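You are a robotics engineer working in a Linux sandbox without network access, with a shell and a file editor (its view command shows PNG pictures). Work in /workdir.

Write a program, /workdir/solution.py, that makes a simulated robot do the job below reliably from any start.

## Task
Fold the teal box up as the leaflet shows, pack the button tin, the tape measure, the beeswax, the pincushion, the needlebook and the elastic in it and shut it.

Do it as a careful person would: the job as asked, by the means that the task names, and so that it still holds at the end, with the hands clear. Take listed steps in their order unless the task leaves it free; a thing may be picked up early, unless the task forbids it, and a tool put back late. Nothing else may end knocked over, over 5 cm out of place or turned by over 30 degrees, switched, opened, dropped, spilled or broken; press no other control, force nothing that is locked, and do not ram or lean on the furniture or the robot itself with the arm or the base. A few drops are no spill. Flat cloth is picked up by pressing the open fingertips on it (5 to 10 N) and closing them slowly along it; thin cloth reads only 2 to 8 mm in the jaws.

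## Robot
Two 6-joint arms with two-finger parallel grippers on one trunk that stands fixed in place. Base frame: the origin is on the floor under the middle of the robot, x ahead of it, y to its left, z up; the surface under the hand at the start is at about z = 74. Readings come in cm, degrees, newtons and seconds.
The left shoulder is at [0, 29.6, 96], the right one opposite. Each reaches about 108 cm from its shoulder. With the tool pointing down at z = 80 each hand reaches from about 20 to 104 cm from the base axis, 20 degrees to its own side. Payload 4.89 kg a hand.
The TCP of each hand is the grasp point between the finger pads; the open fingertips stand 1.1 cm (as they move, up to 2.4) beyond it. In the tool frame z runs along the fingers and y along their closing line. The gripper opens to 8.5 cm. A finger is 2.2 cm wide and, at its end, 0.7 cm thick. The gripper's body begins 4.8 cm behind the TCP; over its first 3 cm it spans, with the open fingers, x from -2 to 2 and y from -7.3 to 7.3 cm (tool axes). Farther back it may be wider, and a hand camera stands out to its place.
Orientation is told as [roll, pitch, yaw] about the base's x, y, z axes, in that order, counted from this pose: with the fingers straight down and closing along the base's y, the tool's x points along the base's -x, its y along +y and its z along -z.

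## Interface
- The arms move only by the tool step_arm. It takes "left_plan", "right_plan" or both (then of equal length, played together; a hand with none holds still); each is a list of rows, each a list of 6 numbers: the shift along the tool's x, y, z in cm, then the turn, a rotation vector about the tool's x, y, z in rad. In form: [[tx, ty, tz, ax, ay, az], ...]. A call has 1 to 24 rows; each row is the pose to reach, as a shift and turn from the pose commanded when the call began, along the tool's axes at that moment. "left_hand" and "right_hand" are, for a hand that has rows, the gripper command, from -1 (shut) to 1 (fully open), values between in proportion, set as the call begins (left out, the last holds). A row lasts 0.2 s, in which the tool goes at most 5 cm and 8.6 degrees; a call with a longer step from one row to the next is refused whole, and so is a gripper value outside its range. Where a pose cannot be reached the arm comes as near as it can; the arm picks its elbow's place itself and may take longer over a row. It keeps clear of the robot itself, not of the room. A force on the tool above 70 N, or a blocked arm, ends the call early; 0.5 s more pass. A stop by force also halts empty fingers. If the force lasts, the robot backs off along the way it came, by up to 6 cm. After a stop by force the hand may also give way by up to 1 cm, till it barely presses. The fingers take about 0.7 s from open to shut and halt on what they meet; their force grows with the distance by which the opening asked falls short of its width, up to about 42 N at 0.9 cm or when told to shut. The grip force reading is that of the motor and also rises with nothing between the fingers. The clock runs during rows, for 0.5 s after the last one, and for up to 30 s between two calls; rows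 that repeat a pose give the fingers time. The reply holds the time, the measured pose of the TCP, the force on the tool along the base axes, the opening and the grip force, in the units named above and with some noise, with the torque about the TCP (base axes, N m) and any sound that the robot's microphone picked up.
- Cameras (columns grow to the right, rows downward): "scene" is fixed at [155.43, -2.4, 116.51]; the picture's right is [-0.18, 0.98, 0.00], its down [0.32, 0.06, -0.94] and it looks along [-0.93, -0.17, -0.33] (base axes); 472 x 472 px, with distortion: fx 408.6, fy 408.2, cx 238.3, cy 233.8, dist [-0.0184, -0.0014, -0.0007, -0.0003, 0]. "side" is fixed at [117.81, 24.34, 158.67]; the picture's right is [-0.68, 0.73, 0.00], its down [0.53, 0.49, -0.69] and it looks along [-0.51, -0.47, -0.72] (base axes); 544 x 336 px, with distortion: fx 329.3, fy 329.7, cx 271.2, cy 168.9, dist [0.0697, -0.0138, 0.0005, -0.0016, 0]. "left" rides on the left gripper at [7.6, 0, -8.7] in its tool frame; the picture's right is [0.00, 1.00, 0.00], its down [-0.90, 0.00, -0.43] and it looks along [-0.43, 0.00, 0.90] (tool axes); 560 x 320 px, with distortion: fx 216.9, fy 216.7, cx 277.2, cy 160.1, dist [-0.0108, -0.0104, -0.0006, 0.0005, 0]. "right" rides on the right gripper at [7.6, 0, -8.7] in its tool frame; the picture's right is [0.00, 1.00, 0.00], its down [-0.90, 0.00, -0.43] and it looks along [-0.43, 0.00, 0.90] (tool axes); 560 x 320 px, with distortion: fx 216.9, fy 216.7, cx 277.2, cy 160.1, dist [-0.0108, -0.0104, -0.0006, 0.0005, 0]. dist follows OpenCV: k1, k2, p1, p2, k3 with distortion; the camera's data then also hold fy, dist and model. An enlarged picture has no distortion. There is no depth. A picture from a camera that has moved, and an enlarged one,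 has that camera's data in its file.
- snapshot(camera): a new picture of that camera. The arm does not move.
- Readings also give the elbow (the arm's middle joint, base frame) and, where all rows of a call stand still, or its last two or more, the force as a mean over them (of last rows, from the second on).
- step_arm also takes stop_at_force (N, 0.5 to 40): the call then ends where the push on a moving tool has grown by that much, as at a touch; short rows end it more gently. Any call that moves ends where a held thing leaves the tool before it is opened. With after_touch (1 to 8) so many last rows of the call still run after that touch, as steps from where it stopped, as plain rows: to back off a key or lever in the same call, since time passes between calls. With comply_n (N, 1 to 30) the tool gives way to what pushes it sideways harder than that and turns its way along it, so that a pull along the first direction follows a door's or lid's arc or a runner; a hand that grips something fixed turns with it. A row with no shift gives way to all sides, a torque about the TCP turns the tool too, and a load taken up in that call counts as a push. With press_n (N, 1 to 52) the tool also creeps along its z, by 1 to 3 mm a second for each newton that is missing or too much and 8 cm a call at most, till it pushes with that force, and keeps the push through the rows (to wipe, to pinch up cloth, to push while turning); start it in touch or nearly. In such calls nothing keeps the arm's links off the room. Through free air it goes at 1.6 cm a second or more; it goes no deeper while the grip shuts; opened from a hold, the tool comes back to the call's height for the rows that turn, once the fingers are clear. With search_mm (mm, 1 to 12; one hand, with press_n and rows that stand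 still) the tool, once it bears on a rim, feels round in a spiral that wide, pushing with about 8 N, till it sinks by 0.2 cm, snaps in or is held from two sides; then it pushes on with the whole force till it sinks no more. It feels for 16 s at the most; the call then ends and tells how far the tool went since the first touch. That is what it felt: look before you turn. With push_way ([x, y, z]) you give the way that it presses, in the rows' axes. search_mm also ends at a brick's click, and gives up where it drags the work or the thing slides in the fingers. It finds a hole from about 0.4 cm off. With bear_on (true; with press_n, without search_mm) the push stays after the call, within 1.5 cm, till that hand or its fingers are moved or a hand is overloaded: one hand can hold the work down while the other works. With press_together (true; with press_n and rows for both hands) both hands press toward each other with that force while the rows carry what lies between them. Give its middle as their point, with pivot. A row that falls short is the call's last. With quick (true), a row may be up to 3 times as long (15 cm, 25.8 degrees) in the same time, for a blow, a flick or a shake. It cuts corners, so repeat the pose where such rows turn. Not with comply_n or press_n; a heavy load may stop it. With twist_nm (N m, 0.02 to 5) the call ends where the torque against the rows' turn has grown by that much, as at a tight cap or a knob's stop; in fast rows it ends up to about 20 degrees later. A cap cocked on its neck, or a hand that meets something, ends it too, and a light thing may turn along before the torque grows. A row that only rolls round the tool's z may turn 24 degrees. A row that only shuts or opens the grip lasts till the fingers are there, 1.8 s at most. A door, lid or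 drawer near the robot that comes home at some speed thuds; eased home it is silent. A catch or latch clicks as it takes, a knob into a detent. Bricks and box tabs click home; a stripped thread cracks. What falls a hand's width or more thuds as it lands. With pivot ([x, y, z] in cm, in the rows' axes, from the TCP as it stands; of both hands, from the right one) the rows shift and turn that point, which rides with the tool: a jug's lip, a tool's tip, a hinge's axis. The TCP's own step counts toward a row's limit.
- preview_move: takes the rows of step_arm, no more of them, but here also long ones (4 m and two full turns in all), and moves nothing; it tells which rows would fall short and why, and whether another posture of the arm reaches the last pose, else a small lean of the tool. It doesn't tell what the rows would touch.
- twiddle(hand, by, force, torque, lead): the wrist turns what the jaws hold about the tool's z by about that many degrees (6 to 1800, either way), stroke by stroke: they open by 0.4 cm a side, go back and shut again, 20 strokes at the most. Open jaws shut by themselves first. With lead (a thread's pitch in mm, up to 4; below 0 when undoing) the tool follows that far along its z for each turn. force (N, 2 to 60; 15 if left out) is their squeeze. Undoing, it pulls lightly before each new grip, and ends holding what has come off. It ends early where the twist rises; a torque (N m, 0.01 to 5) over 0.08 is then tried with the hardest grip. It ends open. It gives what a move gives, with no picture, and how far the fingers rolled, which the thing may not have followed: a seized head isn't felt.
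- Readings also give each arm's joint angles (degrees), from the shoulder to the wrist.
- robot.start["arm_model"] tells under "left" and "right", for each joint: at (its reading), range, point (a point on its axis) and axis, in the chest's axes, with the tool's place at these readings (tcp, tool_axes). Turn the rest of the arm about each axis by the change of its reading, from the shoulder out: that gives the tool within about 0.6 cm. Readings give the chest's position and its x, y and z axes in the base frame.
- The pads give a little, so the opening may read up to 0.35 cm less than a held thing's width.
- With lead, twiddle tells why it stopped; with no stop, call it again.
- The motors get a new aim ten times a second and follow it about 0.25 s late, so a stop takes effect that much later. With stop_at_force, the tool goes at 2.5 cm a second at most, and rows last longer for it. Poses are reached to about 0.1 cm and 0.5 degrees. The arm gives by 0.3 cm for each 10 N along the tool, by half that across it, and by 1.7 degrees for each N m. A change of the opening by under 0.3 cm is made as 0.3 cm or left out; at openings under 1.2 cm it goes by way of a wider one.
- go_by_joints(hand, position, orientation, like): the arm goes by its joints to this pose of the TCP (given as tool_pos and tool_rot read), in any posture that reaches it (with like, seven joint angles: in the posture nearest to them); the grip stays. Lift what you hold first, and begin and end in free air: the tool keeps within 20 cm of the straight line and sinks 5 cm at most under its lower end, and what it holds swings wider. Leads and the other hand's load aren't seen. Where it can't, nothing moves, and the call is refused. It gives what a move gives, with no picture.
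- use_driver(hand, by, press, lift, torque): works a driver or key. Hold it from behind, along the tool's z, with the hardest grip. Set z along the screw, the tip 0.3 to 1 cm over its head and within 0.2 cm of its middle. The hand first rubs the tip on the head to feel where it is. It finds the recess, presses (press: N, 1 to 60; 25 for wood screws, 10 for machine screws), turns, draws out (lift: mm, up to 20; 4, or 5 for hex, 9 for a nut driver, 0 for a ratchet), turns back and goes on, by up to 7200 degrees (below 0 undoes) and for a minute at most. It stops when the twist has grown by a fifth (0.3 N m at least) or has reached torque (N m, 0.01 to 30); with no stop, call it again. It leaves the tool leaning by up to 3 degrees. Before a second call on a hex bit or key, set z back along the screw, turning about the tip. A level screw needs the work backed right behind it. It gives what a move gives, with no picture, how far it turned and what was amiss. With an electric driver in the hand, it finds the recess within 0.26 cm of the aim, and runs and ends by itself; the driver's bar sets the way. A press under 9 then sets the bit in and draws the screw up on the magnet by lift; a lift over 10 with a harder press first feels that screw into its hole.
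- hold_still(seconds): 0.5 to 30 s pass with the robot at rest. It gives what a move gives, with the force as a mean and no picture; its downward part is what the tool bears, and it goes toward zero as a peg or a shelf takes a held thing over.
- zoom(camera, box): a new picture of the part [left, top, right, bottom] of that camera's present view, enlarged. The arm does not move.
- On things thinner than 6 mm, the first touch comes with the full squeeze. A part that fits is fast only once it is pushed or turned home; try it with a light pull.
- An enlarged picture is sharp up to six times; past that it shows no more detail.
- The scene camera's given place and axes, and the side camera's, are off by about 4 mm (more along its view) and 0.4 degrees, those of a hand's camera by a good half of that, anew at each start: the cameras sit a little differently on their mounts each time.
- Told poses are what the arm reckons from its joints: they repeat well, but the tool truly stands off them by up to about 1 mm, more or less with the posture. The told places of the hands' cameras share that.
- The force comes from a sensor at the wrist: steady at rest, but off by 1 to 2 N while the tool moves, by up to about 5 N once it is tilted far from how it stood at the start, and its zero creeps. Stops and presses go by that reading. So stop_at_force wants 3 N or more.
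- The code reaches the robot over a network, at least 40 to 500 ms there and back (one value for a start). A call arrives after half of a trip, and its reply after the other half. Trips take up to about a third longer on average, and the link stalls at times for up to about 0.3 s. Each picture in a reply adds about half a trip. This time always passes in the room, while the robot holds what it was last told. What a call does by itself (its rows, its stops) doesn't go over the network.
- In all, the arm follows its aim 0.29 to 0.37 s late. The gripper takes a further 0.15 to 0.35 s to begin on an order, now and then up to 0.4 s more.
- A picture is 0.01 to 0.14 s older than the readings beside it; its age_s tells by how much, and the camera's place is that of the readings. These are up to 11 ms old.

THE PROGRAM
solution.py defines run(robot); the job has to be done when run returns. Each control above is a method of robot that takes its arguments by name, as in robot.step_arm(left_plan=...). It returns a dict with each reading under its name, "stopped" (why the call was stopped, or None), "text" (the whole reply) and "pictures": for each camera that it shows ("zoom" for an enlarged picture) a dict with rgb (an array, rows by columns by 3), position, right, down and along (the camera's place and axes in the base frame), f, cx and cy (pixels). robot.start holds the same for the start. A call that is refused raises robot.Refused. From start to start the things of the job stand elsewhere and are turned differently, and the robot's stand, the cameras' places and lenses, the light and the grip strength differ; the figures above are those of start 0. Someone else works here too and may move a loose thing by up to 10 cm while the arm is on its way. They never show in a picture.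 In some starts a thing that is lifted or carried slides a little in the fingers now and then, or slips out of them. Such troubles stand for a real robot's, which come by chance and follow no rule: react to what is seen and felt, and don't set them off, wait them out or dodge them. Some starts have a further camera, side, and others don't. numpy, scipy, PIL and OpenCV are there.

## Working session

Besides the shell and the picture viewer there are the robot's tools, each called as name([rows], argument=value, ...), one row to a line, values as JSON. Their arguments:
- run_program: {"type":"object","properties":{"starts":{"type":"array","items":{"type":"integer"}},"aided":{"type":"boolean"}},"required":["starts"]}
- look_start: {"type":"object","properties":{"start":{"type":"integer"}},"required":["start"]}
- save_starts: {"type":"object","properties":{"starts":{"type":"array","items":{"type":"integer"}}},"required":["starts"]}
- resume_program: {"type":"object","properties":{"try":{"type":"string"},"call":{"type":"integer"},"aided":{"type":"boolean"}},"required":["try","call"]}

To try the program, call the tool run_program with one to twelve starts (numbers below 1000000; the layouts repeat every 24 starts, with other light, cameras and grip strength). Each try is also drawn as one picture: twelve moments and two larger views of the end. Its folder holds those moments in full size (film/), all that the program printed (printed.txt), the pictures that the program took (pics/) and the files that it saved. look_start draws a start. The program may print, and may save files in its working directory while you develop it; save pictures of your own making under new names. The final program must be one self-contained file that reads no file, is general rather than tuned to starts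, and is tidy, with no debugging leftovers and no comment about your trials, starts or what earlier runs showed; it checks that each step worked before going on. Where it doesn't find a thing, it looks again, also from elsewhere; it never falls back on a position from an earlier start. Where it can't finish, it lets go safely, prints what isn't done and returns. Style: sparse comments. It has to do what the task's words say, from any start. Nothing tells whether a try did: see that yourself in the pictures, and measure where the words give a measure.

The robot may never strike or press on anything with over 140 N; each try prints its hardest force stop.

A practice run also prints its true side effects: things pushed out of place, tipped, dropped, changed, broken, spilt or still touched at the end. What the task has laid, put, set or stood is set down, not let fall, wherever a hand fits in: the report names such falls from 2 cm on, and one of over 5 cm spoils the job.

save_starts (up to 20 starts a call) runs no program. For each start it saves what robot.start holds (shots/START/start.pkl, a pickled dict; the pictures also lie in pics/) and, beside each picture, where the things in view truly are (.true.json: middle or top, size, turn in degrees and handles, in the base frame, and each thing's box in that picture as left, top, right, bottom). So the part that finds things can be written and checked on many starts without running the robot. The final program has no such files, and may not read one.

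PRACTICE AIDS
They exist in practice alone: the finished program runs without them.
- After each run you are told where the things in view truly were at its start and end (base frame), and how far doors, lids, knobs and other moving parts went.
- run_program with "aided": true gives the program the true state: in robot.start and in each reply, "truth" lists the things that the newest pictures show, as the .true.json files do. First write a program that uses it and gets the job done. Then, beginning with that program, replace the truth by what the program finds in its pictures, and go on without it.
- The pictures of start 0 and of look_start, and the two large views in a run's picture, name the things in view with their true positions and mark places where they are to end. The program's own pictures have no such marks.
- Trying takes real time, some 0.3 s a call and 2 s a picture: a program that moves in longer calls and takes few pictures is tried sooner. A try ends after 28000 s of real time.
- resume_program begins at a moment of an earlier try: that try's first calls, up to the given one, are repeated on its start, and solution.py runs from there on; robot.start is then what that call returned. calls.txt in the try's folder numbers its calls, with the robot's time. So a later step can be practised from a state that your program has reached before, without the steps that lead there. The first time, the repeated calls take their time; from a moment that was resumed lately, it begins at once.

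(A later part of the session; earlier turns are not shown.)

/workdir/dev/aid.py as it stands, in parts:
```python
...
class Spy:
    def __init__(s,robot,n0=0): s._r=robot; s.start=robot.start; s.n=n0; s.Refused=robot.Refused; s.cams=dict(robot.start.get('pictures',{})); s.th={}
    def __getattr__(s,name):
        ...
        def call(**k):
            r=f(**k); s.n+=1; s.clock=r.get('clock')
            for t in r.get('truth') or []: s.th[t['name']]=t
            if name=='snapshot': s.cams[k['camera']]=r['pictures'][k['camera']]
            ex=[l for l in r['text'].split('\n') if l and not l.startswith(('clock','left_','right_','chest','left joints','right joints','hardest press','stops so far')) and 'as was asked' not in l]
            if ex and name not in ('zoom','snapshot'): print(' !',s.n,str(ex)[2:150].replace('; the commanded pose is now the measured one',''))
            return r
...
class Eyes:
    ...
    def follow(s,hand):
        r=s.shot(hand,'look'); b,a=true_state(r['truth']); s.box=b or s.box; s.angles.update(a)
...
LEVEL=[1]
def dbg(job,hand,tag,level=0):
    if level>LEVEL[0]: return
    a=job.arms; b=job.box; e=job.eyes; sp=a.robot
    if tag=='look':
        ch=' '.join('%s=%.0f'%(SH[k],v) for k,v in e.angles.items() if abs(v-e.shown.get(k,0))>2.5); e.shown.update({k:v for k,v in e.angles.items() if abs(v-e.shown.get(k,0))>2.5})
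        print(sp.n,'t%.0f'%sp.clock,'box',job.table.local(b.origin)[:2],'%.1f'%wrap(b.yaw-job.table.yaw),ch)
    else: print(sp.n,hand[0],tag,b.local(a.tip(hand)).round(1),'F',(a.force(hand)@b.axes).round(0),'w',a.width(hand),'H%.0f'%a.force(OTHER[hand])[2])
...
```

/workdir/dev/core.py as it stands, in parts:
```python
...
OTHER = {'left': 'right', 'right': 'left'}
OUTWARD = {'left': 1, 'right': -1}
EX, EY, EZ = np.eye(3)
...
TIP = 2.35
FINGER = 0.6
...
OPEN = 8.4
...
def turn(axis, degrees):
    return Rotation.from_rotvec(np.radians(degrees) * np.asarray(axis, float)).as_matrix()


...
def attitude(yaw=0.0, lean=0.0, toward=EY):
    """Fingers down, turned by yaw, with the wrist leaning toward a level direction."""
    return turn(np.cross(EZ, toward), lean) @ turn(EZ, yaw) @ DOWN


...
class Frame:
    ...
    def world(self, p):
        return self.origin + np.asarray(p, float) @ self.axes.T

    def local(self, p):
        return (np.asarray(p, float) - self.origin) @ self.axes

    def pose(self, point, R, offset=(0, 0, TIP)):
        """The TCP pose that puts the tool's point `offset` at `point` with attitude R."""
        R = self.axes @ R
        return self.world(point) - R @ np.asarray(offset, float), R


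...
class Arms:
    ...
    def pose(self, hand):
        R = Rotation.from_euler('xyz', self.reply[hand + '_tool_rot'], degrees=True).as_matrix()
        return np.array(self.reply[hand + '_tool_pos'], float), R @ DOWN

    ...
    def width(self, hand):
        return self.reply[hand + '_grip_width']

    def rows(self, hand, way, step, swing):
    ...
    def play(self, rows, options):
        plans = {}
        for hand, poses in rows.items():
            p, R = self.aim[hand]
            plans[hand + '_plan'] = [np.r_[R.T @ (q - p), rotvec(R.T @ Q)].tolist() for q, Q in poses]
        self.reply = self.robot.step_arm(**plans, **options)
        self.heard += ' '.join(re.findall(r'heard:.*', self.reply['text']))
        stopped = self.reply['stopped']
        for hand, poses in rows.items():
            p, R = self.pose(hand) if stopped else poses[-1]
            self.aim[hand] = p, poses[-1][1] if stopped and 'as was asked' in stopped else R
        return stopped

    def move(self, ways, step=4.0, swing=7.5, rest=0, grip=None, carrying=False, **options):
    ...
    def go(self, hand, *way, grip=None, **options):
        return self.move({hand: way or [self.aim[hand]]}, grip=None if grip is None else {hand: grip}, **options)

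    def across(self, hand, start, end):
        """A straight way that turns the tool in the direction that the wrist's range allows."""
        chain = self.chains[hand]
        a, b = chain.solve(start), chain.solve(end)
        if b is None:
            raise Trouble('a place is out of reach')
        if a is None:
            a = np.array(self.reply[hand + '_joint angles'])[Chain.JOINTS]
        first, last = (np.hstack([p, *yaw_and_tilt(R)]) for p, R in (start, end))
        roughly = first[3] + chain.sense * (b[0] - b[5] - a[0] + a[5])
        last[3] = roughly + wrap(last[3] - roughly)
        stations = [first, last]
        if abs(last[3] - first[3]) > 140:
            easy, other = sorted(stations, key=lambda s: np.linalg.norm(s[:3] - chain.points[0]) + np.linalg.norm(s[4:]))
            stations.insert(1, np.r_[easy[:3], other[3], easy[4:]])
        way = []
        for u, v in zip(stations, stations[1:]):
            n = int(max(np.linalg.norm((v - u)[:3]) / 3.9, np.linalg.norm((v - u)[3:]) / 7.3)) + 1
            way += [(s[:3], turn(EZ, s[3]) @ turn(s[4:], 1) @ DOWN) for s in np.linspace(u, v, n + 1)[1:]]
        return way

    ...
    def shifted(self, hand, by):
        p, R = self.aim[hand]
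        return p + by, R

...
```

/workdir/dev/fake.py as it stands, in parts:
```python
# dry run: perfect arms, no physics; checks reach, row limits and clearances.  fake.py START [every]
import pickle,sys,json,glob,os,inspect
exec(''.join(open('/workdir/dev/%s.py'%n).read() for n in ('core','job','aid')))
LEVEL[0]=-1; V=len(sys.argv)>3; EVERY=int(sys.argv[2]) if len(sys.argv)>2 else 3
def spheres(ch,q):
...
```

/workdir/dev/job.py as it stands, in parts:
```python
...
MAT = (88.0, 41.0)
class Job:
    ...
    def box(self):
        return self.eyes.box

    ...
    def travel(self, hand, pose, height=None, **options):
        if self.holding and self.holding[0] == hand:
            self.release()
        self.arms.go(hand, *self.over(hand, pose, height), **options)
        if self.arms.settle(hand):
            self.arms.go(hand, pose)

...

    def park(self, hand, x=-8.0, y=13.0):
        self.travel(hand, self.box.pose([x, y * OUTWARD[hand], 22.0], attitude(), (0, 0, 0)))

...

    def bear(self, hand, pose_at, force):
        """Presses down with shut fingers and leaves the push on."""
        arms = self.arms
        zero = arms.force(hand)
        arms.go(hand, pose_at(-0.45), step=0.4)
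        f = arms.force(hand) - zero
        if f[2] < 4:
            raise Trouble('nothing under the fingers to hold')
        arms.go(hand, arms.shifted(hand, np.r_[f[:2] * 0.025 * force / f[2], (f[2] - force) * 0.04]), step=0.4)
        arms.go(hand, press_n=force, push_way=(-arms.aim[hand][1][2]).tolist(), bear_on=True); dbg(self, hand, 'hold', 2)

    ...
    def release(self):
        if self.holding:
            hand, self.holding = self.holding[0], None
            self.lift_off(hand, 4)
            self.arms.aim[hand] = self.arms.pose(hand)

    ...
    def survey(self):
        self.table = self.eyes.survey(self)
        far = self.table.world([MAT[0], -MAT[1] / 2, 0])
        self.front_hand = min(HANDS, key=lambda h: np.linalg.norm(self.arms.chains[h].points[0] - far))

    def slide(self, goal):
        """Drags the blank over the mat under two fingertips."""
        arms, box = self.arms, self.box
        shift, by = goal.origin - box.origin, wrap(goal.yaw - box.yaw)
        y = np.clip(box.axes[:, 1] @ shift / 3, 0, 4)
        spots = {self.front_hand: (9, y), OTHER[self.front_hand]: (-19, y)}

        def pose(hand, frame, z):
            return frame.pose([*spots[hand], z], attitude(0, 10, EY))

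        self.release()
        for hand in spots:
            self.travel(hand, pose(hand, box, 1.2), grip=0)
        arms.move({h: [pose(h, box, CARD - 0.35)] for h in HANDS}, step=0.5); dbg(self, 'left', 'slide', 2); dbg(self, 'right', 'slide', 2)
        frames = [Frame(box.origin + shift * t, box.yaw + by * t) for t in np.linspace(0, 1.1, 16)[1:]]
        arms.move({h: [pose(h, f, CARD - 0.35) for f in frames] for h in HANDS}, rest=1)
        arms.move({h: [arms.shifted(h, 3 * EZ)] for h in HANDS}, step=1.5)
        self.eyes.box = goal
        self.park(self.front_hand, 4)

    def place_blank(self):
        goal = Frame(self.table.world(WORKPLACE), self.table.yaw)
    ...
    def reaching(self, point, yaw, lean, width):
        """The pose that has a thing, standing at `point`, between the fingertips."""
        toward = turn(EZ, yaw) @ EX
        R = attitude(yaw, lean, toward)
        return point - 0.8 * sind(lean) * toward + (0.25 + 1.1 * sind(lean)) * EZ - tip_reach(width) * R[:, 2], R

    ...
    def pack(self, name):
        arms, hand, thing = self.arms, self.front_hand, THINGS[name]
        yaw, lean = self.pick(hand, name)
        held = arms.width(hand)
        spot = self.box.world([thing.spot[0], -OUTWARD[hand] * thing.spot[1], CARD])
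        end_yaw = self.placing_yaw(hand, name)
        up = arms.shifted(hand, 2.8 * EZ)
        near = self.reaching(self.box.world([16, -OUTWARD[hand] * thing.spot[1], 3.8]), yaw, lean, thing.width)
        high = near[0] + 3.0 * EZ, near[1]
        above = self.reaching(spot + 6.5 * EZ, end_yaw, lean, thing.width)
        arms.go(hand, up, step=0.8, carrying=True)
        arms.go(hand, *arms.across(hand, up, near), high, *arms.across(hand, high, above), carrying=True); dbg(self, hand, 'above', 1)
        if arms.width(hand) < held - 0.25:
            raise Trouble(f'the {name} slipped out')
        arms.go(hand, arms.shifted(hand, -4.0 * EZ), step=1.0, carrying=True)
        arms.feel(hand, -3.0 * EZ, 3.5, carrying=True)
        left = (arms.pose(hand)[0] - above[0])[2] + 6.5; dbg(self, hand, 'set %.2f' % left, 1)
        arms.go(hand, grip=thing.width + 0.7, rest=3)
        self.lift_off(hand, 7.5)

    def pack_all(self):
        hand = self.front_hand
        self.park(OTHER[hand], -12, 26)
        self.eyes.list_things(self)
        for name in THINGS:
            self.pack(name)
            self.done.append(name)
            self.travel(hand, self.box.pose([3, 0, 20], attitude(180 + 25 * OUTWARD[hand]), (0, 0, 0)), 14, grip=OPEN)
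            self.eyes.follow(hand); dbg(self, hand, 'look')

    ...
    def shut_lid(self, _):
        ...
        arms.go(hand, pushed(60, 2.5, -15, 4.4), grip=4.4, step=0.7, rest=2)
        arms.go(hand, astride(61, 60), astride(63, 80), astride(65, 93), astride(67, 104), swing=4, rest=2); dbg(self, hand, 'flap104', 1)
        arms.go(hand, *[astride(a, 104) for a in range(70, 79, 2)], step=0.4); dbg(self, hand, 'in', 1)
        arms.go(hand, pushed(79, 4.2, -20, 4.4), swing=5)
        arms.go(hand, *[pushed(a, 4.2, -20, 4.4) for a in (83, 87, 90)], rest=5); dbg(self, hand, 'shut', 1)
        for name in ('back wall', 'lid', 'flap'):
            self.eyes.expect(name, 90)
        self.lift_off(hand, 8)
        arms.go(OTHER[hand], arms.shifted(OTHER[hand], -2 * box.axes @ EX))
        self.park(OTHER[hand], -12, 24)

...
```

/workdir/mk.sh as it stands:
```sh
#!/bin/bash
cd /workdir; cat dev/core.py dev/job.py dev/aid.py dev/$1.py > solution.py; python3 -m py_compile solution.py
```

```bash
cd /workdir && python3 - <<'P'
s=open('dev/core.py').read()
s=s.replace("""            easy, other = sorted(stations, key=lambda s: np.linalg.norm(s[:3] - chain.points[0]) + np.linalg.norm(s[4:]))
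            stations.insert(1, np.r_[easy[:3], other[3], easy[4:]])
""","""            pan = chain.sense * (b[0] - a[0])
            strain = [np.linalg.norm(s[:3] - chain.points[0]) + np.linalg.norm(s[4:]) for s in stations]
            spun = (first, last[3] - pan) if strain[0] < strain[1] else (last, first[3] + pan)
            stations.insert(1, np.r_[spun[0][:3], spun[1], spun[0][4:]])
""")
open('dev/core.py','w').write(s)
s=open('dev/job.py').read()
a=s.index("        near = self.reaching(self.box.world([16"); b=s.index("        if arms.width(hand) < held - 0.25")
s=s[:a]+'''        above = self.reaching(spot + 6.5 * EZ, end_yaw, lean, thing.width)
        way = [(np.r_[p[:2], np.interp(self.box.local(p)[0], [13, 21], [above[0][2], up[0][2]])], R)
               for p, R in arms.across(hand, up, above)]
        arms.go(hand, up, step=0.8, carrying=True)
        arms.go(hand, *way, step=4.8, carrying=True); dbg(self, hand, 'above', 1)
'''+s[b:]
s=s.replace("""        self.release()
        for hand in spots:
            self.travel(hand, pose(hand, box, 1.2), grip=0)""","""        self.park(self.front_hand, 4)
        for hand in reversed(spots):
            self.travel(hand, pose(hand, box, 1.2), grip=0)""")
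s=s.replace("""        arms.go(OTHER[hand], arms.shifted(OTHER[hand], -2 * box.axes @ EX))
        self.park(OTHER[hand], -12, 24)""","""        arms.go(OTHER[hand], *[arms.shifted(OTHER[hand], box.axes @ by) for by in (-3 * EX, [-5, -12 * OUTWARD[hand], 4])])
        self.park(OTHER[hand], -12, 24)""")
s=s.replace("self.park(OTHER[hand], -12, 26)","self.park(OTHER[hand], -16, 32)")
open('dev/job.py','w').write(s)
P
(python3 dev/fake.py 15 > dev/f1.txt 2>&1;python3 dev/fake.py 7 > dev/f3.txt 2>&1) & (python3 dev/fake.py 1 > dev/f2.txt 2>&1;  python3 dev/fake.py 8 > dev/f4.txt 2>&1); wait; tail -n 30 dev/f?.txt | grep -v 'lift_edge\|fold_panel\|tuck\|shut_lid'; ./mk.sh x5
```

```text
==> dev/f1.txt <==
time 542 calls 203
travel<park<slide                             leaflet 1.0 arms 10.6 elbow 73 unreachable 0
fold_ear<turn_in<fold_side                    leaflet 2.8 arms 4.7 elbow 79 unreachable 0

==> dev/f2.txt <==
time 542 calls 203
travel<slide<place_blank                      leaflet 13.3 arms 1.4 elbow 83 unreachable 0
slide<place_blank                             leaflet 12.8 arms 1.4 elbow 68 unreachable 0
pick<pack<pack_all                            leaflet 2.2 arms 41.4 elbow 19 unreachable 0
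pack<pack_all                                 leaflet 2.5 arms 15.1 elbow 22 unreachable 0

==> dev/f3.txt <==
time 541 calls 203
travel<slide<place_blank                      leaflet 17.2 arms 1.5 elbow 80 unreachable 0
slide<place_blank                             leaflet 16.7 arms 1.5 elbow 79 unreachable 0
fold_ear<turn_in<fold_side                    leaflet 2.8 arms 4.7 elbow 79 unreachable 0

==> dev/f4.txt <==
time 542 calls 203
```

```bash
cd /workdir && python3 - <<'P'
s=open('dev/job.py').read()
a=s.index("    def park("); b=s.index("    def bear(")
s=s[:a]+'''    def park(self, hand, x=-8.0, y=13.0, **options):
        """Takes a hand up beside the box, keeping the forearm over the mat."""
        p = self.table.local(self.box.origin) + [x, y * OUTWARD[hand], 22.0]
        p[1] = max(p[1], 13 - MAT[1])
        self.travel(hand, self.table.pose(p, attitude(), (0, 0, 0)), **options)

    def look(self, hand, x=-8.0):
        self.park(hand, x, 8.0, grip=OPEN)
        self.eyes.follow(hand); dbg(self, hand, 'look')

'''+s[b:]
open('dev/job.py','w').write(s)
P
./mk.sh x5
```

```text
(no output)
```

run_program(starts=[14,0,1,18], aided=true)

```text
start 14: the program crashed; ended at 31 s after 18 calls; force stops 0; side effects: none; picture: runs/039_start14/film.png
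truly, at the start (base frame, cm): teal box middle [64.0, -13.4, 74.3], turned 78.0 degrees; button tin middle [102.0, -31.0, 75.9], turned -180.0 degrees; teal box inside top [63.9, -13.4, 74.4], turned 78.0 degrees; tape measure middle [93.0, -22.0, 75.8], turned -180.0 degrees; beeswax middle [102.0, -13.0, 75.8], turned -180.0 degrees; pincushion middle [93.0, -31.0, 75.9], turned -180.0 degrees; needlebook middle [102.0, -22.0, 75.8], turned -176.0 degrees; elastic middle [93.0, -13.0, 75.8], turned 177.0 degrees; helicopter leaflet middle [48.0, -48.9, 87.3], turned 0.0 degrees; lower rotor middle [62.5, -62.3, 74.7], turned 0.0 degrees; teal box right back ear middle [55.5, 0.9, 74.3], turned to 0.0 degrees (shut 90.0, open 0.0); helicopter frame middle [56.5, -68.5, 75.8], turned 0.0 degrees; teal box left side middle [61.5, -25.5, 74.3], turned to 0.0 degrees (shut 90.0, open 0.0); teal box right lid wing middle [44.4, 2.2, 74.3], turned to 0.0 degrees (shut 90.0, open 0.0); teal box right side middle [66.6, -1.4, 74.3], turned to 0.0 degrees (shut 90.0, open 0.0); teal box left back ear middle [50.5, -23.1, 74.3], turned to 0.0 degrees (shut 90.0, open 0.0)
truly, at the end (base frame, cm): teal box middle [57.2, -6.5, 74.3], turned 91.0 degrees; button tin middle [102.0, -31.0, 75.9], turned -180.0 degrees; teal box inside top [57.1, -6.5, 74.4], turned 91.0 degrees; tape measure middle [93.0, -22.0, 75.8], turned -180.0 degrees; beeswax middle [102.0, -13.0, 75.8], turned -180.0 degrees; pincushion middle [93.0, -31.0, 75.9], turned -180.0 degrees; needlebook middle [102.0, -22.0, 75.8], turned -176.0 degrees; elastic middle [93.0, -13.0, 75.8], turned 177.0 degrees; teal box left side middle [57.5, -18.8, 74.3], turned to 0.0 degrees (shut 90.0, open 0.0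); teal box right back ear middle [45.7, 5.6, 74.3], turned to 0.0 degrees (shut 90.0, open 0.0); teal box left front ear middle [68.7, -18.6, 74.3], turned to 0.0 degrees (shut 90.0, open 0.0); teal box back wall middle [45.9, -6.7, 74.3], turned to -0.0 degrees (shut 90.0, open 0.0); teal box right lid wing middle [34.5, 4.3, 74.3], turned to 0.1 degrees (shut 90.0, open 0.0); teal box lid middle [35.1, -7.0, 74.3], turned to 0.0 degrees (shut 90.0, open 0.0); teal box right side middle [57.0, 5.8, 74.3], turned to 0.0 degrees (shut 90.0, open 0.0); teal box front wall middle [68.5, -6.3, 74.3], turned to 0.0 degrees (shut 90.0, open 0.0)
truly, parts that move: teal box right back ear turns from 90 (shut) to 0 (open) degrees: 0 at the start, 0 to 0 on the way, 0 at the end; teal box left side turns from 90 (shut) to 0 (open) degrees: 0 at the start, 0 to 0 on the way, 0 at the end; teal box right lid wing turns from 90 (shut) to 0 (open) degrees: 0 at the start, 0 to 0.1 on the way, 0.1 at the end; teal box right side turns from 90 (shut) to 0 (open) degrees: 0 at the start, 0 to 0 on the way, 0 at the end; teal box left back ear turns from 90 (shut) to 0 (open) degrees: 0 at the start, 0 to 0 on the way, 0 at the end; teal box back wall turns from 90 (shut) to 0 (open) degrees: -0 at the start, -0 to -0 on the way, -0 at the end; teal box lid turns from 90 (shut) to 0 (open) degrees: -0 at the start, -0 to -0 on the way, 0 at the end; teal box right front ear turns from 90 (shut) to 0 (open) degrees: -0 at the start, -0 to -0 on the way, 0 at the end
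Traceback (most recent call last):
  File "solution.py", line 853, in run
    try: job.work()
         ~~~~~~~~^^
  File "solution.py", line 770, in work
    self.place_blank()
    ~~~~~~~~~~~~~~~~^^
  File "solution.py", line 392, in place_blank
    self.ensure('slide the blank into reach', there, lambda _: self.slide(goal), OTHER[self.front_hand], -14, 5)
    ~~~~~~~~~~~^^^^^^^^^^^^^^^^^^^^^^^^^^^^^^^^^^^^^^^^^^^^^^^^^^^^^^^^^^^^^^^^^^^^^^^^^^^^^^^^^^^^^^^^^^^^^^^^^
  File "solution.py", line 354, in ensure
    self.look(hand, x)
    ~~~~~~~~~^^^^^^^^^
  File "solution.py", line 299, in look
    self.eyes.follow(hand); dbg(self, hand, 'look')
                            ~~~^^^^^^^^^^^^^^^^^^^^
  File "solution.py", line 840, in dbg
    print(sp.n,'t%.0f'%sp.clock,'box',job.table.local(b.origin)[:2],'%.1f'%wrap(b.yaw-job.table.yaw),ch)
               ~~~~~~~^~~~~~~~~
TypeError: must be real number, not NoneType

start 0: the program crashed; ended at 37 s after 18 calls; force stops 0; side effects: none; picture: runs/039_start0/film.png
truly, at the start (base frame, cm): teal box middle [63.5, -22.9, 74.4], turned 101.0 degrees; button tin middle [102.0, -31.0, 75.9], turned 180.0 degrees; teal box inside top [63.3, -22.9, 74.5], turned 101.0 degrees; tape measure middle [93.0, -22.0, 75.8], turned 180.0 degrees; beeswax middle [102.0, -13.0, 75.8], turned 180.0 degrees; pincushion middle [93.0, -31.0, 75.9], turned 180.0 degrees; needlebook middle [102.0, -22.1, 75.8], turned -176.0 degrees; elastic middle [93.0, -13.0, 75.8], turned 177.0 degrees; helicopter leaflet middle [48.0, -48.9, 87.3], turned 0.0 degrees; lower rotor middle [62.5, -62.3, 74.7], turned 0.0 degrees; teal box left back ear middle [54.7, -37.1, 74.4], turned to 0.0 degrees (shut 90.0, open 0.0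); helicopter frame middle [56.5, -68.5, 75.8], turned 0.0 degrees; teal box left lid wing middle [43.5, -38.2, 74.4], turned to 0.0 degrees (shut 90.0, open 0.0); teal box left side middle [65.8, -35.0, 74.4], turned to 0.0 degrees (shut 90.0, open 0.0); teal box right back ear middle [50.1, -13.0, 74.3], turned to 0.0 degrees (shut 90.0, open 0.0)
truly, at the end (base frame, cm): teal box middle [57.5, -7.1, 74.3], turned 92.0 degrees; button tin middle [102.0, -31.0, 75.9], turned 180.0 degrees; teal box inside top [57.3, -7.1, 74.4], turned 92.0 degrees; tape measure middle [93.0, -22.0, 75.8], turned 180.0 degrees; beeswax middle [102.0, -13.0, 75.8], turned 180.0 degrees; pincushion middle [93.0, -31.0, 75.9], turned 180.0 degrees; needlebook middle [102.0, -22.1, 75.8], turned -176.0 degrees; elastic middle [93.0, -13.0, 75.8], turned 177.0 degrees; teal box left side middle [57.9, -19.4, 74.3], turned to 0.6 degrees (shut 90.0, open 0.0); teal box right back ear middle [45.9, 4.8, 74.3], turned to -0.0 degrees (shut 90.0, open 0.0); teal box left front ear middle [69.2, -19.0, 74.3], turned to 0.2 degrees (shut 90.0, open 0.0); teal box right lid wing middle [34.7, 3.4, 74.3], turned to 0.0 degrees (shut 90.0, open 0.0); teal box back wall middle [46.2, -7.5, 74.3], turned to -0.0 degrees (shut 90.0, open 0.0); teal box lid middle [35.4, -7.8, 74.3], turned to 0.0 degrees (shut 90.0, open 0.0); teal box right side middle [57.1, 5.2, 74.3], turned to 0.3 degrees (shut 90.0, open 0.0); teal box left back ear middle [46.7, -19.8, 74.3], turned to 0.6 degrees (shut 90.0, open 0.0)
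truly, parts that move: teal box left back ear turns from 90 (shut) to 0 (open) degrees: 0 at the start, 0 to 0.6 on the way, 0.6 at the end; teal box left lid wing turns from 90 (shut) to 0 (open) degrees: 0 at the start, 0 to 1.2 on the way, 1.2 at the end; teal box left side turns from 90 (shut) to 0 (open) degrees: 0 at the start, 0 to 0.6 on the way, 0.6 at the end; teal box right back ear turns from 90 (shut) to 0 (open) degrees: 0 at the start, 0 to 0 on the way, -0 at the end; teal box right side turns from 90 (shut) to 0 (open) degrees: 0.1 at the start, 0.1 to 0.3 on the way, 0.3 at the end; teal box right front ear turns from 90 (shut) to 0 (open) degrees: 0 at the start, 0 to 0.3 on the way, 0.3 at the end; teal box right lid wing turns from 90 (shut) to 0 (open) degrees: 0 at the start, 0 to 0 on the way, 0 at the end; teal box back wall turns from 90 (shut) to 0 (open) degrees: 0 at the start, -0.2 to 0 on the way, -0 at the end
Traceback (most recent call last):
  File "solution.py", line 853, in run
    try: job.work()
         ~~~~~~~~^^
  File "solution.py", line 770, in work
    self.place_blank()
    ~~~~~~~~~~~~~~~~^^
  File "solution.py", line 392, in place_blank
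    self.ensure('slide the blank into reach', there, lambda _: self.slide(goal), OTHER[self.front_hand], -14, 5)
    ~~~~~~~~~~~^^^^^^^^^^^^^^^^^^^^^^^^^^^^^^^^^^^^^^^^^^^^^^^^^^^^^^^^^^^^^^^^^^^^^^^^^^^^^^^^^^^^^^^^^^^^^^^^^
  File "solution.py", line 354, in ensure
    self.look(hand, x)
    ~~~~~~~~~^^^^^^^^^
  File "solution.py", line 299, in look
    self.eyes.follow(hand); dbg(self, hand, 'look')
                            ~~~^^^^^^^^^^^^^^^^^^^^
  File "solution.py", line 840, in dbg
    print(sp.n,'t%.0f'%sp.clock,'box',job.table.local(b.origin)[:2],'%.1f'%wrap(b.yaw-job.table.yaw),ch)
               ~~~~~~~^~~~~~~~~
TypeError: must be real number, not NoneType

start 1: the program crashed; ended at 38 s after 20 calls; force stops 0; side effects: none; picture: runs/039_start1/film.png
truly, at the start (base frame, cm): teal box middle [59.8, -15.9, 74.3], turned 123.0 degrees; button tin middle [107.0, -31.0, 75.9], turned -180.0 degrees; teal box inside top [59.6, -16.0, 74.5], turned 123.0 degrees; tape measure middle [98.0, -22.0, 75.8], turned -180.0 degrees; beeswax middle [107.0, -13.0, 75.8], turned -180.0 degrees; pincushion middle [98.0, -31.0, 75.9], turned -180.0 degrees; needlebook middle [107.0, -22.0, 75.8], turned -176.0 degrees; elastic middle [98.0, -13.0, 75.8], turned 177.0 degrees; helicopter leaflet middle [53.0, -48.9, 87.3], turned 0.0 degrees; teal box left back ear middle [57.1, -32.3, 74.4], turned to 0.0 degrees (shut 90.0, open 0.0); teal box left lid wing middle [47.1, -37.6, 74.4], turned to 0.1 degrees (shut 90.0, open 0.0); teal box back wall middle [50.3, -22.1, 74.4], turned to 0.1 degrees (shut 90.0, open 0.0); teal box right front ear middle [62.5, 0.6, 74.3], turned to 0.0 degrees (shut 90.0, open 0.0); teal box lid middle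 [41.3, -28.0, 74.4], turned to 0.0 degrees (shut 90.0, open 0.0); teal box left side middle [66.5, -26.2, 74.4], turned to -0.0 degrees (shut 90.0, open 0.0); teal box right side middle [53.1, -5.6, 74.3], turned to 0.0 degrees (shut 90.0, open 0.0)
truly, at the end (base frame, cm): teal box middle [62.6, -4.6, 74.3], turned 99.0 degrees; button tin middle [107.0, -31.0, 75.9], turned -180.0 degrees; teal box inside top [62.4, -4.6, 74.4], turned 99.0 degrees; tape measure middle [98.0, -22.0, 75.8], turned -180.0 degrees; beeswax middle [107.0, -13.0, 75.8], turned -180.0 degrees; pincushion middle [98.0, -31.0, 75.9], turned -180.0 degrees; needlebook middle [107.0, -22.0, 75.8], turned -176.0 degrees; elastic middle [98.0, -13.0, 75.8], turned 177.0 degrees; teal box left side middle [64.5, -16.8, 74.3], turned to 0.0 degrees (shut 90.0, open 0.0); teal box right back ear middle [49.5, 5.7, 74.3], turned to 0.0 degrees (shut 90.0, open 0.0); teal box back wall middle [51.4, -6.4, 74.3], turned to -0.0 degrees (shut 90.0, open 0.0); teal box right lid wing middle [38.6, 2.9, 74.3], turned to 0.0 degrees (shut 90.0, open 0.0); teal box left front ear middle [75.6, -15.0, 74.3], turned to 0.0 degrees (shut 90.0, open 0.0); teal box lid middle [40.7, -8.1, 74.3], turned to 0.0 degrees (shut 90.0, open 0.0); teal box left back ear middle [53.4, -18.5, 74.3], turned to 0.0 degrees (shut 90.0, open 0.0); teal box right side middle [60.6, 7.5, 74.3], turned to 0.4 degrees (shut 90.0, open 0.0)
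truly, parts that move: teal box left back ear turns from 90 (shut) to 0 (open) degrees: 0 at the start, 0 to 0 on the way, 0 at the end; teal box left lid wing turns from 90 (shut) to 0 (open) degrees: 0.1 at the start, 0.1 to 1.3 on the way, 1.3 at the end; teal box back wall turns from 90 (shut) to 0 (open) degrees: 0.1 at the start, -0 to 0.1 on the way, -0 at the end; teal box right front ear turns from 90 (shut) to 0 (open) degrees: 0 at the start, 0 to 0 on the way, 0 at the end; teal box lid turns from 90 (shut) to 0 (open) degrees: 0 at the start, 0 to 0.4 on the way, 0 at the end; teal box left side turns from 90 (shut) to 0 (open) degrees: -0 at the start, -0 to -0 on the way, 0 at the end; teal box right side turns from 90 (shut) to 0 (open) degrees: 0 at the start, 0 to 0.4 on the way, 0.4 at the end; teal box right back ear turns from 90 (shut) to 0 (open) degrees: 0 at the start, 0 to 0 on the way, 0 at the end
 ! 12 right hand out of reach, approached as far as the arm can: row 8 (row 8: the arm would meet the other arm; short by 3.2 cm and 0.0 degrees)']
 ! 13 right hand out of reach, approached as far as the arm can: row 1 (row 1: the arm would meet the other arm; short by 3.2 cm and 0.0 degrees)']
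Traceback (most recent call last):
  File "solution.py", line 853, in run
    try: job.work()
         ~~~~~~~~^^
  File "solution.py", line 770, in work
    self.place_blank()
    ~~~~~~~~~~~~~~~~^^
  File "solution.py", line 392, in place_blank
    self.ensure('slide the blank into reach', there, lambda _: self.slide(goal), OTHER[self.front_hand], -14, 5)
    ~~~~~~~~~~~^^^^^^^^^^^^^^^^^^^^^^^^^^^^^^^^^^^^^^^^^^^^^^^^^^^^^^^^^^^^^^^^^^^^^^^^^^^^^^^^^^^^^^^^^^^^^^^^^
  File "solution.py", line 354, in ensure
    self.look(hand, x)
    ~~~~~~~~~^^^^^^^^^
  File "solution.py", line 299, in look
    self.eyes.follow(hand); dbg(self, hand, 'look')
                            ~~~^^^^^^^^^^^^^^^^^^^^
  File "solution.py", line 840, in dbg
    print(sp.n,'t%.0f'%sp.clock,'box',job.table.local(b.origin)[:2],'%.1f'%wrap(b.yaw-job.table.yaw),ch)
               ~~~~~~~^~~~~~~~~
TypeError: must be real number, not NoneType

start 18: the program crashed; ended at 38 s after 18 calls; force stops 0; side effects: none; picture: runs/039_start18/film.png
truly, at the start (base frame, cm): teal box middle [63.1, -26.1, 74.3], turned 89.0 degrees; button tin middle [102.0, -36.0, 75.9], turned -180.0 degrees; teal box inside top [63.0, -26.1, 74.4], turned 89.0 degrees; tape measure middle [93.0, -27.0, 75.8], turned -180.0 degrees; beeswax middle [102.0, -18.0, 75.8], turned -180.0 degrees; pincushion middle [93.0, -36.0, 75.9], turned -180.0 degrees; needlebook middle [102.0, -27.0, 75.8], turned -176.0 degrees; elastic middle [93.0, -18.0, 75.8], turned 177.0 degrees; helicopter leaflet middle [48.0, -53.9, 87.3], turned 0.0 degrees; teal box left back ear middle [51.6, -38.2, 74.3], turned to 0.0 degrees (shut 90.0, open 0.0); teal box left side middle [62.9, -38.5, 74.3], turned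 to 0.0 degrees (shut 90.0, open 0.0); teal box right back ear middle [52.1, -13.6, 74.3], turned to 0.0 degrees (shut 90.0, open 0.0); teal box right side middle [63.4, -13.8, 74.3], turned to 0.0 degrees (shut 90.0, open 0.0); teal box left lid wing middle [40.4, -37.0, 74.3], turned to 0.0 degrees (shut 90.0, open 0.0); teal box back wall middle [51.8, -25.9, 74.3], turned to -0.0 degrees (shut 90.0, open 0.0); teal box right lid wing middle [40.9, -14.4, 74.3], turned to 0.0 degrees (shut 90.0, open 0.0)
truly, at the end (base frame, cm): teal box middle [57.5, -11.7, 74.3], turned 93.0 degrees; button tin middle [102.0, -36.0, 75.9], turned -180.0 degrees; teal box inside top [57.3, -11.7, 74.4], turned 93.0 degrees; tape measure middle [93.0, -27.0, 75.8], turned -180.0 degrees; beeswax middle [102.0, -18.0, 75.8], turned -180.0 degrees; pincushion middle [93.0, -36.0, 75.9], turned -180.0 degrees; needlebook middle [102.0, -27.0, 75.8], turned -176.0 degrees; elastic middle [93.0, -18.0, 75.8], turned 177.0 degrees; teal box left side middle [58.2, -24.0, 74.3], turned to 0.0 degrees (shut 90.0, open 0.0); teal box right back ear middle [45.5, -0.1, 74.3], turned to 0.0 degrees (shut 90.0, open 0.0); teal box left front ear middle [69.5, -23.3, 74.3], turned to 0.0 degrees (shut 90.0, open 0.0); teal box back wall middle [46.2, -12.4, 74.3], turned to -0.0 degrees (shut 90.0, open 0.0); teal box right lid wing middle [34.4, -1.8, 74.3], turned to 0.1 degrees (shut 90.0, open 0.0); teal box lid middle [35.4, -13.1, 74.3], turned to 0.0 degrees (shut 90.0, open 0.0); teal box right side middle [56.8, 0.6, 74.3], turned to 0.0 degrees (shut 90.0, open 0.0); teal box left back ear middle [47.0, -24.7, 74.3], turned to -0.0 degrees (shut 90.0, open 0.0)
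truly, parts that move: teal box left back ear turns from 90 (shut) to 0 (open) degrees: 0 at the start, 0 to 0 on the way, -0 at the end; teal box left side turns from 90 (shut) to 0 (open) degrees: 0 at the start, 0 to 0 on the way, 0 at the end; teal box right back ear turns from 90 (shut) to 0 (open) degrees: 0 at the start, 0 to 0 on the way, 0 at the end; teal box right side turns from 90 (shut) to 0 (open) degrees: 0 at the start, 0 to 0 on the way, 0 at the end; teal box left lid wing turns from 90 (shut) to 0 (open) degrees: 0 at the start, 0 to 0.1 on the way, 0.1 at the end; teal box back wall turns from 90 (shut) to 0 (open) degrees: -0 at the start, -0 to -0 on the way, -0 at the end; teal box right lid wing turns from 90 (shut) to 0 (open) degrees: 0 at the start, 0 to 0.1 on the way, 0.1 at the end; teal box right front ear turns from 90 (shut) to 0 (open) degrees: -0 at the start, -0 to -0 on the way, 0 at the end
Traceback (most recent call last):
  File "solution.py", line 853, in run
    try: job.work()
         ~~~~~~~~^^
  File "solution.py", line 770, in work
    self.place_blank()
    ~~~~~~~~~~~~~~~~^^
  File "solution.py", line 392, in place_blank
    self.ensure('slide the blank into reach', there, lambda _: self.slide(goal), OTHER[self.front_hand], -14, 5)
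    ~~~~~~~~~~~^^^^^^^^^^^^^^^^^^^^^^^^^^^^^^^^^^^^^^^^^^^^^^^^^^^^^^^^^^^^^^^^^^^^^^^^^^^^^^^^^^^^^^^^^^^^^^^^^
  File "solution.py", line 354, in ensure
    self.look(hand, x)
    ~~~~~~~~~^^^^^^^^^
  File "solution.py", line 299, in look
    self.eyes.follow(hand); dbg(self, hand, 'look')
                            ~~~^^^^^^^^^^^^^^^^^^^^
  File "solution.py", line 840, in dbg
    print(sp.n,'t%.0f'%sp.clock,'box',job.table.local(b.origin)[:2],'%.1f'%wrap(b.yaw-job.table.yaw),ch)
               ~~~~~~~^~~~~~~~~
TypeError: must be real number, not NoneType
```

```bash
cd /workdir && python3 - <<'P'
s=open('dev/core.py').read()
s=s.replace("""        stopped = self.reply['stopped']
        for hand, poses in rows.items():
""","""        stopped = self.reply['stopped']
        for hand, poses in rows.items():
            if f'{hand} hand out of reach' in self.reply['text'] and np.linalg.norm(self.pose(hand)[0] - poses[-1][0]) > 1.2:
                stopped = stopped or f'the {hand} hand fell short'
        for hand, poses in rows.items():
""")
open('dev/core.py','w').write(s)
s=open('dev/job.py').read()
a=s.index("        y = np.clip(box.axes[:, 1] @ shift"); b=s.index("        self.park(self.front_hand, 4)\n        for")
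s=s[:a]+'''        spots = {self.front_hand: [10, 5], OTHER[self.front_hand]: [-17, 5]}
        spots['right'][1] = np.clip(19 - MAT[1] - self.table.local(box.world([spots['right'][0], 0, 0]))[1], -4, 5)

        def pose(hand, frame, z):
            R = turn(EZ, self.table.yaw - box.yaw) @ attitude(0, 20 if hand == 'left' else 5, EY)
            return frame.pose([*spots[hand], z], R, (0, FINGER * (hand == 'left'), TIP))

'''+s[b:]
s=s.replace("np.linspace(0, 1.1, 16)","np.linspace(0, 1.08, 16)")
open('dev/job.py','w').write(s)
s=open('dev/aid.py').read()
s=s.replace("s.clock=r.get('clock')","s.clock=r.get('clock') or s.clock").replace("s._r=robot;","s._r=robot; s.clock=0;")
s=s.replace("import pickle\n","""import pickle,traceback,builtins
def print(*a):
    with open('log.txt','a') as f: builtins.print(*a,file=f)
def guard(f):
    try: f(); builtins.print('END')
    except Trouble as t: print('TROUBLE',t); builtins.print('TROUBLE',t)
    except Exception as e: print(traceback.format_exc()); builtins.print('CRASH',repr(e))
""")
open('dev/aid.py','w').write(s)
s=open('dev/fake.py').read()
s=s.replace("LEVEL[0]=-1;","print=builtins.print; LEVEL[0]=-1;")
s=s.replace("rb=Fake","if os.environ.get('ONLY'): Job.work=lambda s:(s.survey(),s.place_blank())\nrb=Fake")
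open('dev/fake.py','w').write(s)
P
cat > dev/x5.py <<'P'
def run(robot):
    guard(Job(Spy(robot)).work)
P
for s in 1 3 4 7 15 16 21 22 10 17; do echo "s$s $(ONLY=1 python3 dev/fake.py $s 1 | tail -n +2 | tr -s ' ' | tr '\n' '|')"; done; ./mk.sh x5
```

```text
s1 
s3 
s4 
s7 
s15 
s16 
s21 
s22 
s10 
s17 time 3 calls 1|
```

run_program(starts=[14,0,1], aided=true)

```text
start 14: the program ran to its end; ended at 548 s after 258 calls; force stops 1, the hardest at 70 N; side effects: none; picture: runs/040_start14/film.png
truly, at the start (base frame, cm): teal box middle [64.0, -13.4, 74.3], turned 78.0 degrees; button tin middle [102.0, -31.0, 75.9], turned -180.0 degrees; teal box inside top [63.9, -13.4, 74.4], turned 78.0 degrees; tape measure middle [93.0, -22.0, 75.8], turned -180.0 degrees; beeswax middle [102.0, -13.0, 75.8], turned -180.0 degrees; pincushion middle [93.0, -31.0, 75.9], turned -180.0 degrees; needlebook middle [102.0, -22.0, 75.8], turned -176.0 degrees; elastic middle [93.0, -13.0, 75.8], turned 177.0 degrees; helicopter leaflet middle [48.0, -48.9, 87.3], turned 0.0 degrees; lower rotor middle [62.5, -62.3, 74.7], turned 0.0 degrees; teal box right back ear middle [55.5, 0.9, 74.3], turned to 0.0 degrees (shut 90.0, open 0.0); helicopter frame middle [56.5, -68.5, 75.8], turned 0.0 degrees; teal box left side middle [61.5, -25.5, 74.3], turned to 0.0 degrees (shut 90.0, open 0.0); teal box right lid wing middle [44.4, 2.2, 74.3], turned to 0.0 degrees (shut 90.0, open 0.0); teal box right side middle [66.6, -1.4, 74.3], turned to 0.0 degrees (shut 90.0, open 0.0); teal box left back ear middle [50.5, -23.1, 74.3], turned to 0.0 degrees (shut 90.0, open 0.0)
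truly, at the end (base frame, cm): teal box middle [58.0, -7.4, 74.3], turned 89.0 degrees; button tin middle [61.7, -13.6, 75.4], turned 164.0 degrees; teal box inside top [57.8, -7.4, 74.4], turned 89.0 degrees; tape measure middle [57.0, -7.8, 75.3], turned 179.0 degrees; beeswax middle [61.9, -1.2, 75.3], turned -143.0 degrees; pincushion middle [62.1, -7.2, 75.4], turned -142.0 degrees; needlebook middle [93.0, -18.7, 75.8], turned -179.0 degrees; elastic middle [93.0, -13.0, 75.8], turned 177.0 degrees; notions board middle [97.5, -22.0, 74.5], turned 180.0 degrees; yellow thread cone middle [121.0, -32.0, 79.0], turned -180.0 degrees; box leaflet middle [91.0, -47.1, 87.3], turned -180.0 degrees; teal box right lid wing middle [37.9, 1.8, 82.1], turned to 96.5 degrees (shut 90.0, open 0.0); red thread cone middle [120.0, -42.0, 79.0], turned 180.0 degrees; blue thread cone middle [131.5, -33.0, 79.0], turned -180.0 degrees; teal box right back ear middle [49.7, -0.6, 76.9], turned to 88.4 degrees (shut 90.0, open 0.0); teal box right side middle [58.1, 2.2, 76.9], turned to 91.0 degrees (shut 90.0, open 0.0)
truly, parts that move: teal box right back ear turns from 90 (shut) to 0 (open) degrees: 0 at the start, -51.8 to 168.4 on the way, 88.4 at the end; teal box left side turns from 90 (shut) to 0 (open) degrees: 0 at the start, 0 to 156 on the way, 90.2 at the end; teal box right lid wing turns from 90 (shut) to 0 (open) degrees: 0 at the start, -1.7 to 167.6 on the way, 96.5 at the end; teal box right side turns from 90 (shut) to 0 (open) degrees: 0 at the start, -1.2 to 153 on the way, 91 at the end; teal box left back ear turns from 90 (shut) to 0 (open) degrees: 0 at the start, -62 to 168.7 on the way, 89.3 at the end; teal box back wall turns from 90 (shut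) to 0 (open) degrees: -0 at the start, -0.1 to 26.5 on the way, 26.5 at the end; teal box lid turns from 90 (shut) to 0 (open) degrees: -0 at the start, -1.2 to 0.1 on the way, -1.2 at the end; teal box right front ear turns from 90 (shut) to 0 (open) degrees: -0 at the start, -51.9 to 168.8 on the way, 89.6 at the end
TROUBLE the needlebook is not between the fingers

start 0: the program ran to its end; ended at 542 s after 225 calls; force stops 0; side effects: mh leaflet was pushed out of place; picture: runs/040_start0/film.png
truly, at the start (base frame, cm): teal box middle [63.5, -22.9, 74.4], turned 101.0 degrees; button tin middle [102.0, -31.0, 75.9], turned 180.0 degrees; teal box inside top [63.3, -22.9, 74.5], turned 101.0 degrees; tape measure middle [93.0, -22.0, 75.8], turned 180.0 degrees; beeswax middle [102.0, -13.0, 75.8], turned 180.0 degrees; pincushion middle [93.0, -31.0, 75.9], turned 180.0 degrees; needlebook middle [102.0, -22.1, 75.8], turned -176.0 degrees; elastic middle [93.0, -13.0, 75.8], turned 177.0 degrees; helicopter leaflet middle [48.0, -48.9, 87.3], turned 0.0 degrees; lower rotor middle [62.5, -62.3, 74.7], turned 0.0 degrees; teal box left back ear middle [54.7, -37.1, 74.4], turned to 0.0 degrees (shut 90.0, open 0.0); helicopter frame middle [56.5, -68.5, 75.8], turned 0.0 degrees; teal box left lid wing middle [43.5, -38.2, 74.4], turned to 0.0 degrees (shut 90.0, open 0.0); teal box left side middle [65.8, -35.0, 74.4], turned to 0.0 degrees (shut 90.0, open 0.0); teal box right back ear middle [50.1, -13.0, 74.3], turned to 0.0 degrees (shut 90.0, open 0.0)
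truly, at the end (base frame, cm): teal box middle [57.6, -9.7, 74.3], turned 103.0 degrees; button tin middle [102.0, -31.0, 75.9], turned 180.0 degrees; teal box inside top [57.4, -9.7, 74.4], turned 103.0 degrees; tape measure middle [93.0, -22.0, 75.8], turned 180.0 degrees; beeswax middle [102.0, -13.0, 75.8], turned 180.0 degrees; pincushion middle [93.0, -31.0, 75.9], turned 180.0 degrees; needlebook middle [102.0, -22.1, 75.8], turned -176.0 degrees; elastic middle [93.0, -13.0, 75.8], turned 177.0 degrees; teal box right back ear middle [44.4, -1.6, 76.9], turned to -24.5 degrees (shut 90.0, open 0.0); teal box left lid wing middle [37.8, -23.5, 76.3], turned to 97.9 degrees (shut 90.0, open 0.0); teal box left back ear middle [51.0, -18.1, 76.9], turned to 90.6 degrees (shut 90.0, open 0.0); teal box lid middle [36.0, -14.7, 74.3], turned to -0.0 degrees (shut 90.0, open 0.0); teal box right lid wing middle [33.7, -6.1, 76.3], turned to 97.5 degrees (shut 90.0, open 0.0); teal box back wall middle [46.6, -12.2, 74.3], turned to 0.0 degrees (shut 90.0, open 0.0); teal box lid flap middle [26.7, -16.9, 76.0], turned to 50.0 degrees (shut 90.0, open 0.0); teal box right side middle [55.4, -0.3, 76.9], turned to 90.6 degrees (shut 90.0, open 0.0)
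truly, parts that move: teal box left back ear turns from 90 (shut) to 0 (open) degrees: 0 at the start, -53.4 to 168.7 on the way, 90.6 at the end; teal box left lid wing turns from 90 (shut) to 0 (open) degrees: 0 at the start, 0 to 168.9 on the way, 97.9 at the end; teal box left side turns from 90 (shut) to 0 (open) degrees: 0 at the start, 0 to 153.4 on the way, 90.7 at the end; teal box right back ear turns from 90 (shut) to 0 (open) degrees: 0 at the start, -52 to 0 on the way, -24.5 at the end; teal box right side turns from 90 (shut) to 0 (open) degrees: 0.1 at the start, -1.7 to 153 on the way, 90.6 at the end; teal box right front ear turns from 90 (shut) to 0 (open) degrees: 0 at the start, -52 to 169.2 on the way, 89.6 at the end; teal box right lid wing turns from 90 (shut) to 0 (open) degrees: 0 at the start, 0 to 167.9 on the way, 97.5 at the end; teal box back wall turns from 90 (shut) to 0 (open) degrees: 0 at the start, -0.1 to 0 on the way, 0 at the end
TROUBLE could not raise the back wall

start 1: the program ran to its end; ended at 612 s after 257 calls; force stops 0; side effects: none; picture: runs/040_start1/film.png
truly, at the start (base frame, cm): teal box middle [59.8, -15.9, 74.3], turned 123.0 degrees; button tin middle [107.0, -31.0, 75.9], turned -180.0 degrees; teal box inside top [59.6, -16.0, 74.5], turned 123.0 degrees; tape measure middle [98.0, -22.0, 75.8], turned -180.0 degrees; beeswax middle [107.0, -13.0, 75.8], turned -180.0 degrees; pincushion middle [98.0, -31.0, 75.9], turned -180.0 degrees; needlebook middle [107.0, -22.0, 75.8], turned -176.0 degrees; elastic middle [98.0, -13.0, 75.8], turned 177.0 degrees; helicopter leaflet middle [53.0, -48.9, 87.3], turned 0.0 degrees; teal box left back ear middle [57.1, -32.3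, 74.4], turned to 0.0 degrees (shut 90.0, open 0.0); teal box left lid wing middle [47.1, -37.6, 74.4], turned to 0.1 degrees (shut 90.0, open 0.0); teal box back wall middle [50.3, -22.1, 74.4], turned to 0.1 degrees (shut 90.0, open 0.0); teal box right front ear middle [62.5, 0.6, 74.3], turned to 0.0 degrees (shut 90.0, open 0.0); teal box lid middle [41.3, -28.0, 74.4], turned to 0.0 degrees (shut 90.0, open 0.0); teal box left side middle [66.5, -26.2, 74.4], turned to -0.0 degrees (shut 90.0, open 0.0); teal box right side middle [53.1, -5.6, 74.3], turned to 0.0 degrees (shut 90.0, open 0.0)
truly, at the end (base frame, cm): teal box middle [62.3, -7.1, 74.3], turned 93.0 degrees; button tin middle [66.5, -12.7, 75.4], turned 162.0 degrees; teal box inside top [62.1, -7.1, 74.4], turned 93.0 degrees; tape measure middle [61.4, -7.3, 75.3], turned -176.0 degrees; beeswax middle [65.8, -0.4, 75.3], turned -138.0 degrees; pincushion middle [66.5, -6.4, 75.4], turned -138.0 degrees; needlebook middle [101.5, -29.0, 75.8], turned -175.0 degrees; elastic middle [98.0, -13.0, 75.8], turned 177.0 degrees; notions board middle [102.5, -22.0, 74.5], turned 180.0 degrees; yellow thread cone middle [126.0, -32.0, 79.0], turned -180.0 degrees; box leaflet middle [96.1, -47.4, 87.3], turned -180.0 degrees; red thread cone middle [125.0, -42.0, 79.0], turned 180.0 degrees; teal box right lid wing middle [41.6, 0.9, 82.1], turned to 95.5 degrees (shut 90.0, open 0.0); blue thread cone middle [136.5, -33.0, 79.0], turned -180.0 degrees; teal box right back ear middle [53.7, -0.8, 76.9], turned to 92.0 degrees (shut 90.0, open 0.0); teal box right side middle [61.8, 2.6, 76.9], turned to 90.3 degrees (shut 90.0, open 0.0)
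truly, parts that move: teal box left back ear turns from 90 (shut) to 0 (open) degrees: 0 at the start, -60.2 to 167 on the way, 89.4 at the end; teal box left lid wing turns from 90 (shut) to 0 (open) degrees: 0.1 at the start, 0.1 to 168.1 on the way, 89.6 at the end; teal box back wall turns from 90 (shut) to 0 (open) degrees: 0.1 at the start, -0.1 to 26.1 on the way, 26.1 at the end; teal box right front ear turns from 90 (shut) to 0 (open) degrees: 0 at the start, -47 to 166.9 on the way, 89.6 at the end; teal box lid turns from 90 (shut) to 0 (open) degrees: 0 at the start, -0.7 to 1.2 on the way, -0.7 at the end; teal box left side turns from 90 (shut) to 0 (open) degrees: -0 at the start, -0 to 155.4 on the way, 90 at the end; teal box right side turns from 90 (shut) to 0 (open) degrees: 0 at the start, -1.2 to 151.6 on the way, 90.3 at the end; teal box right back ear turns from 90 (shut) to 0 (open) degrees: 0 at the start, -46.9 to 168.8 on the way, 92 at the end
TROUBLE the needlebook is not between the fingers
```

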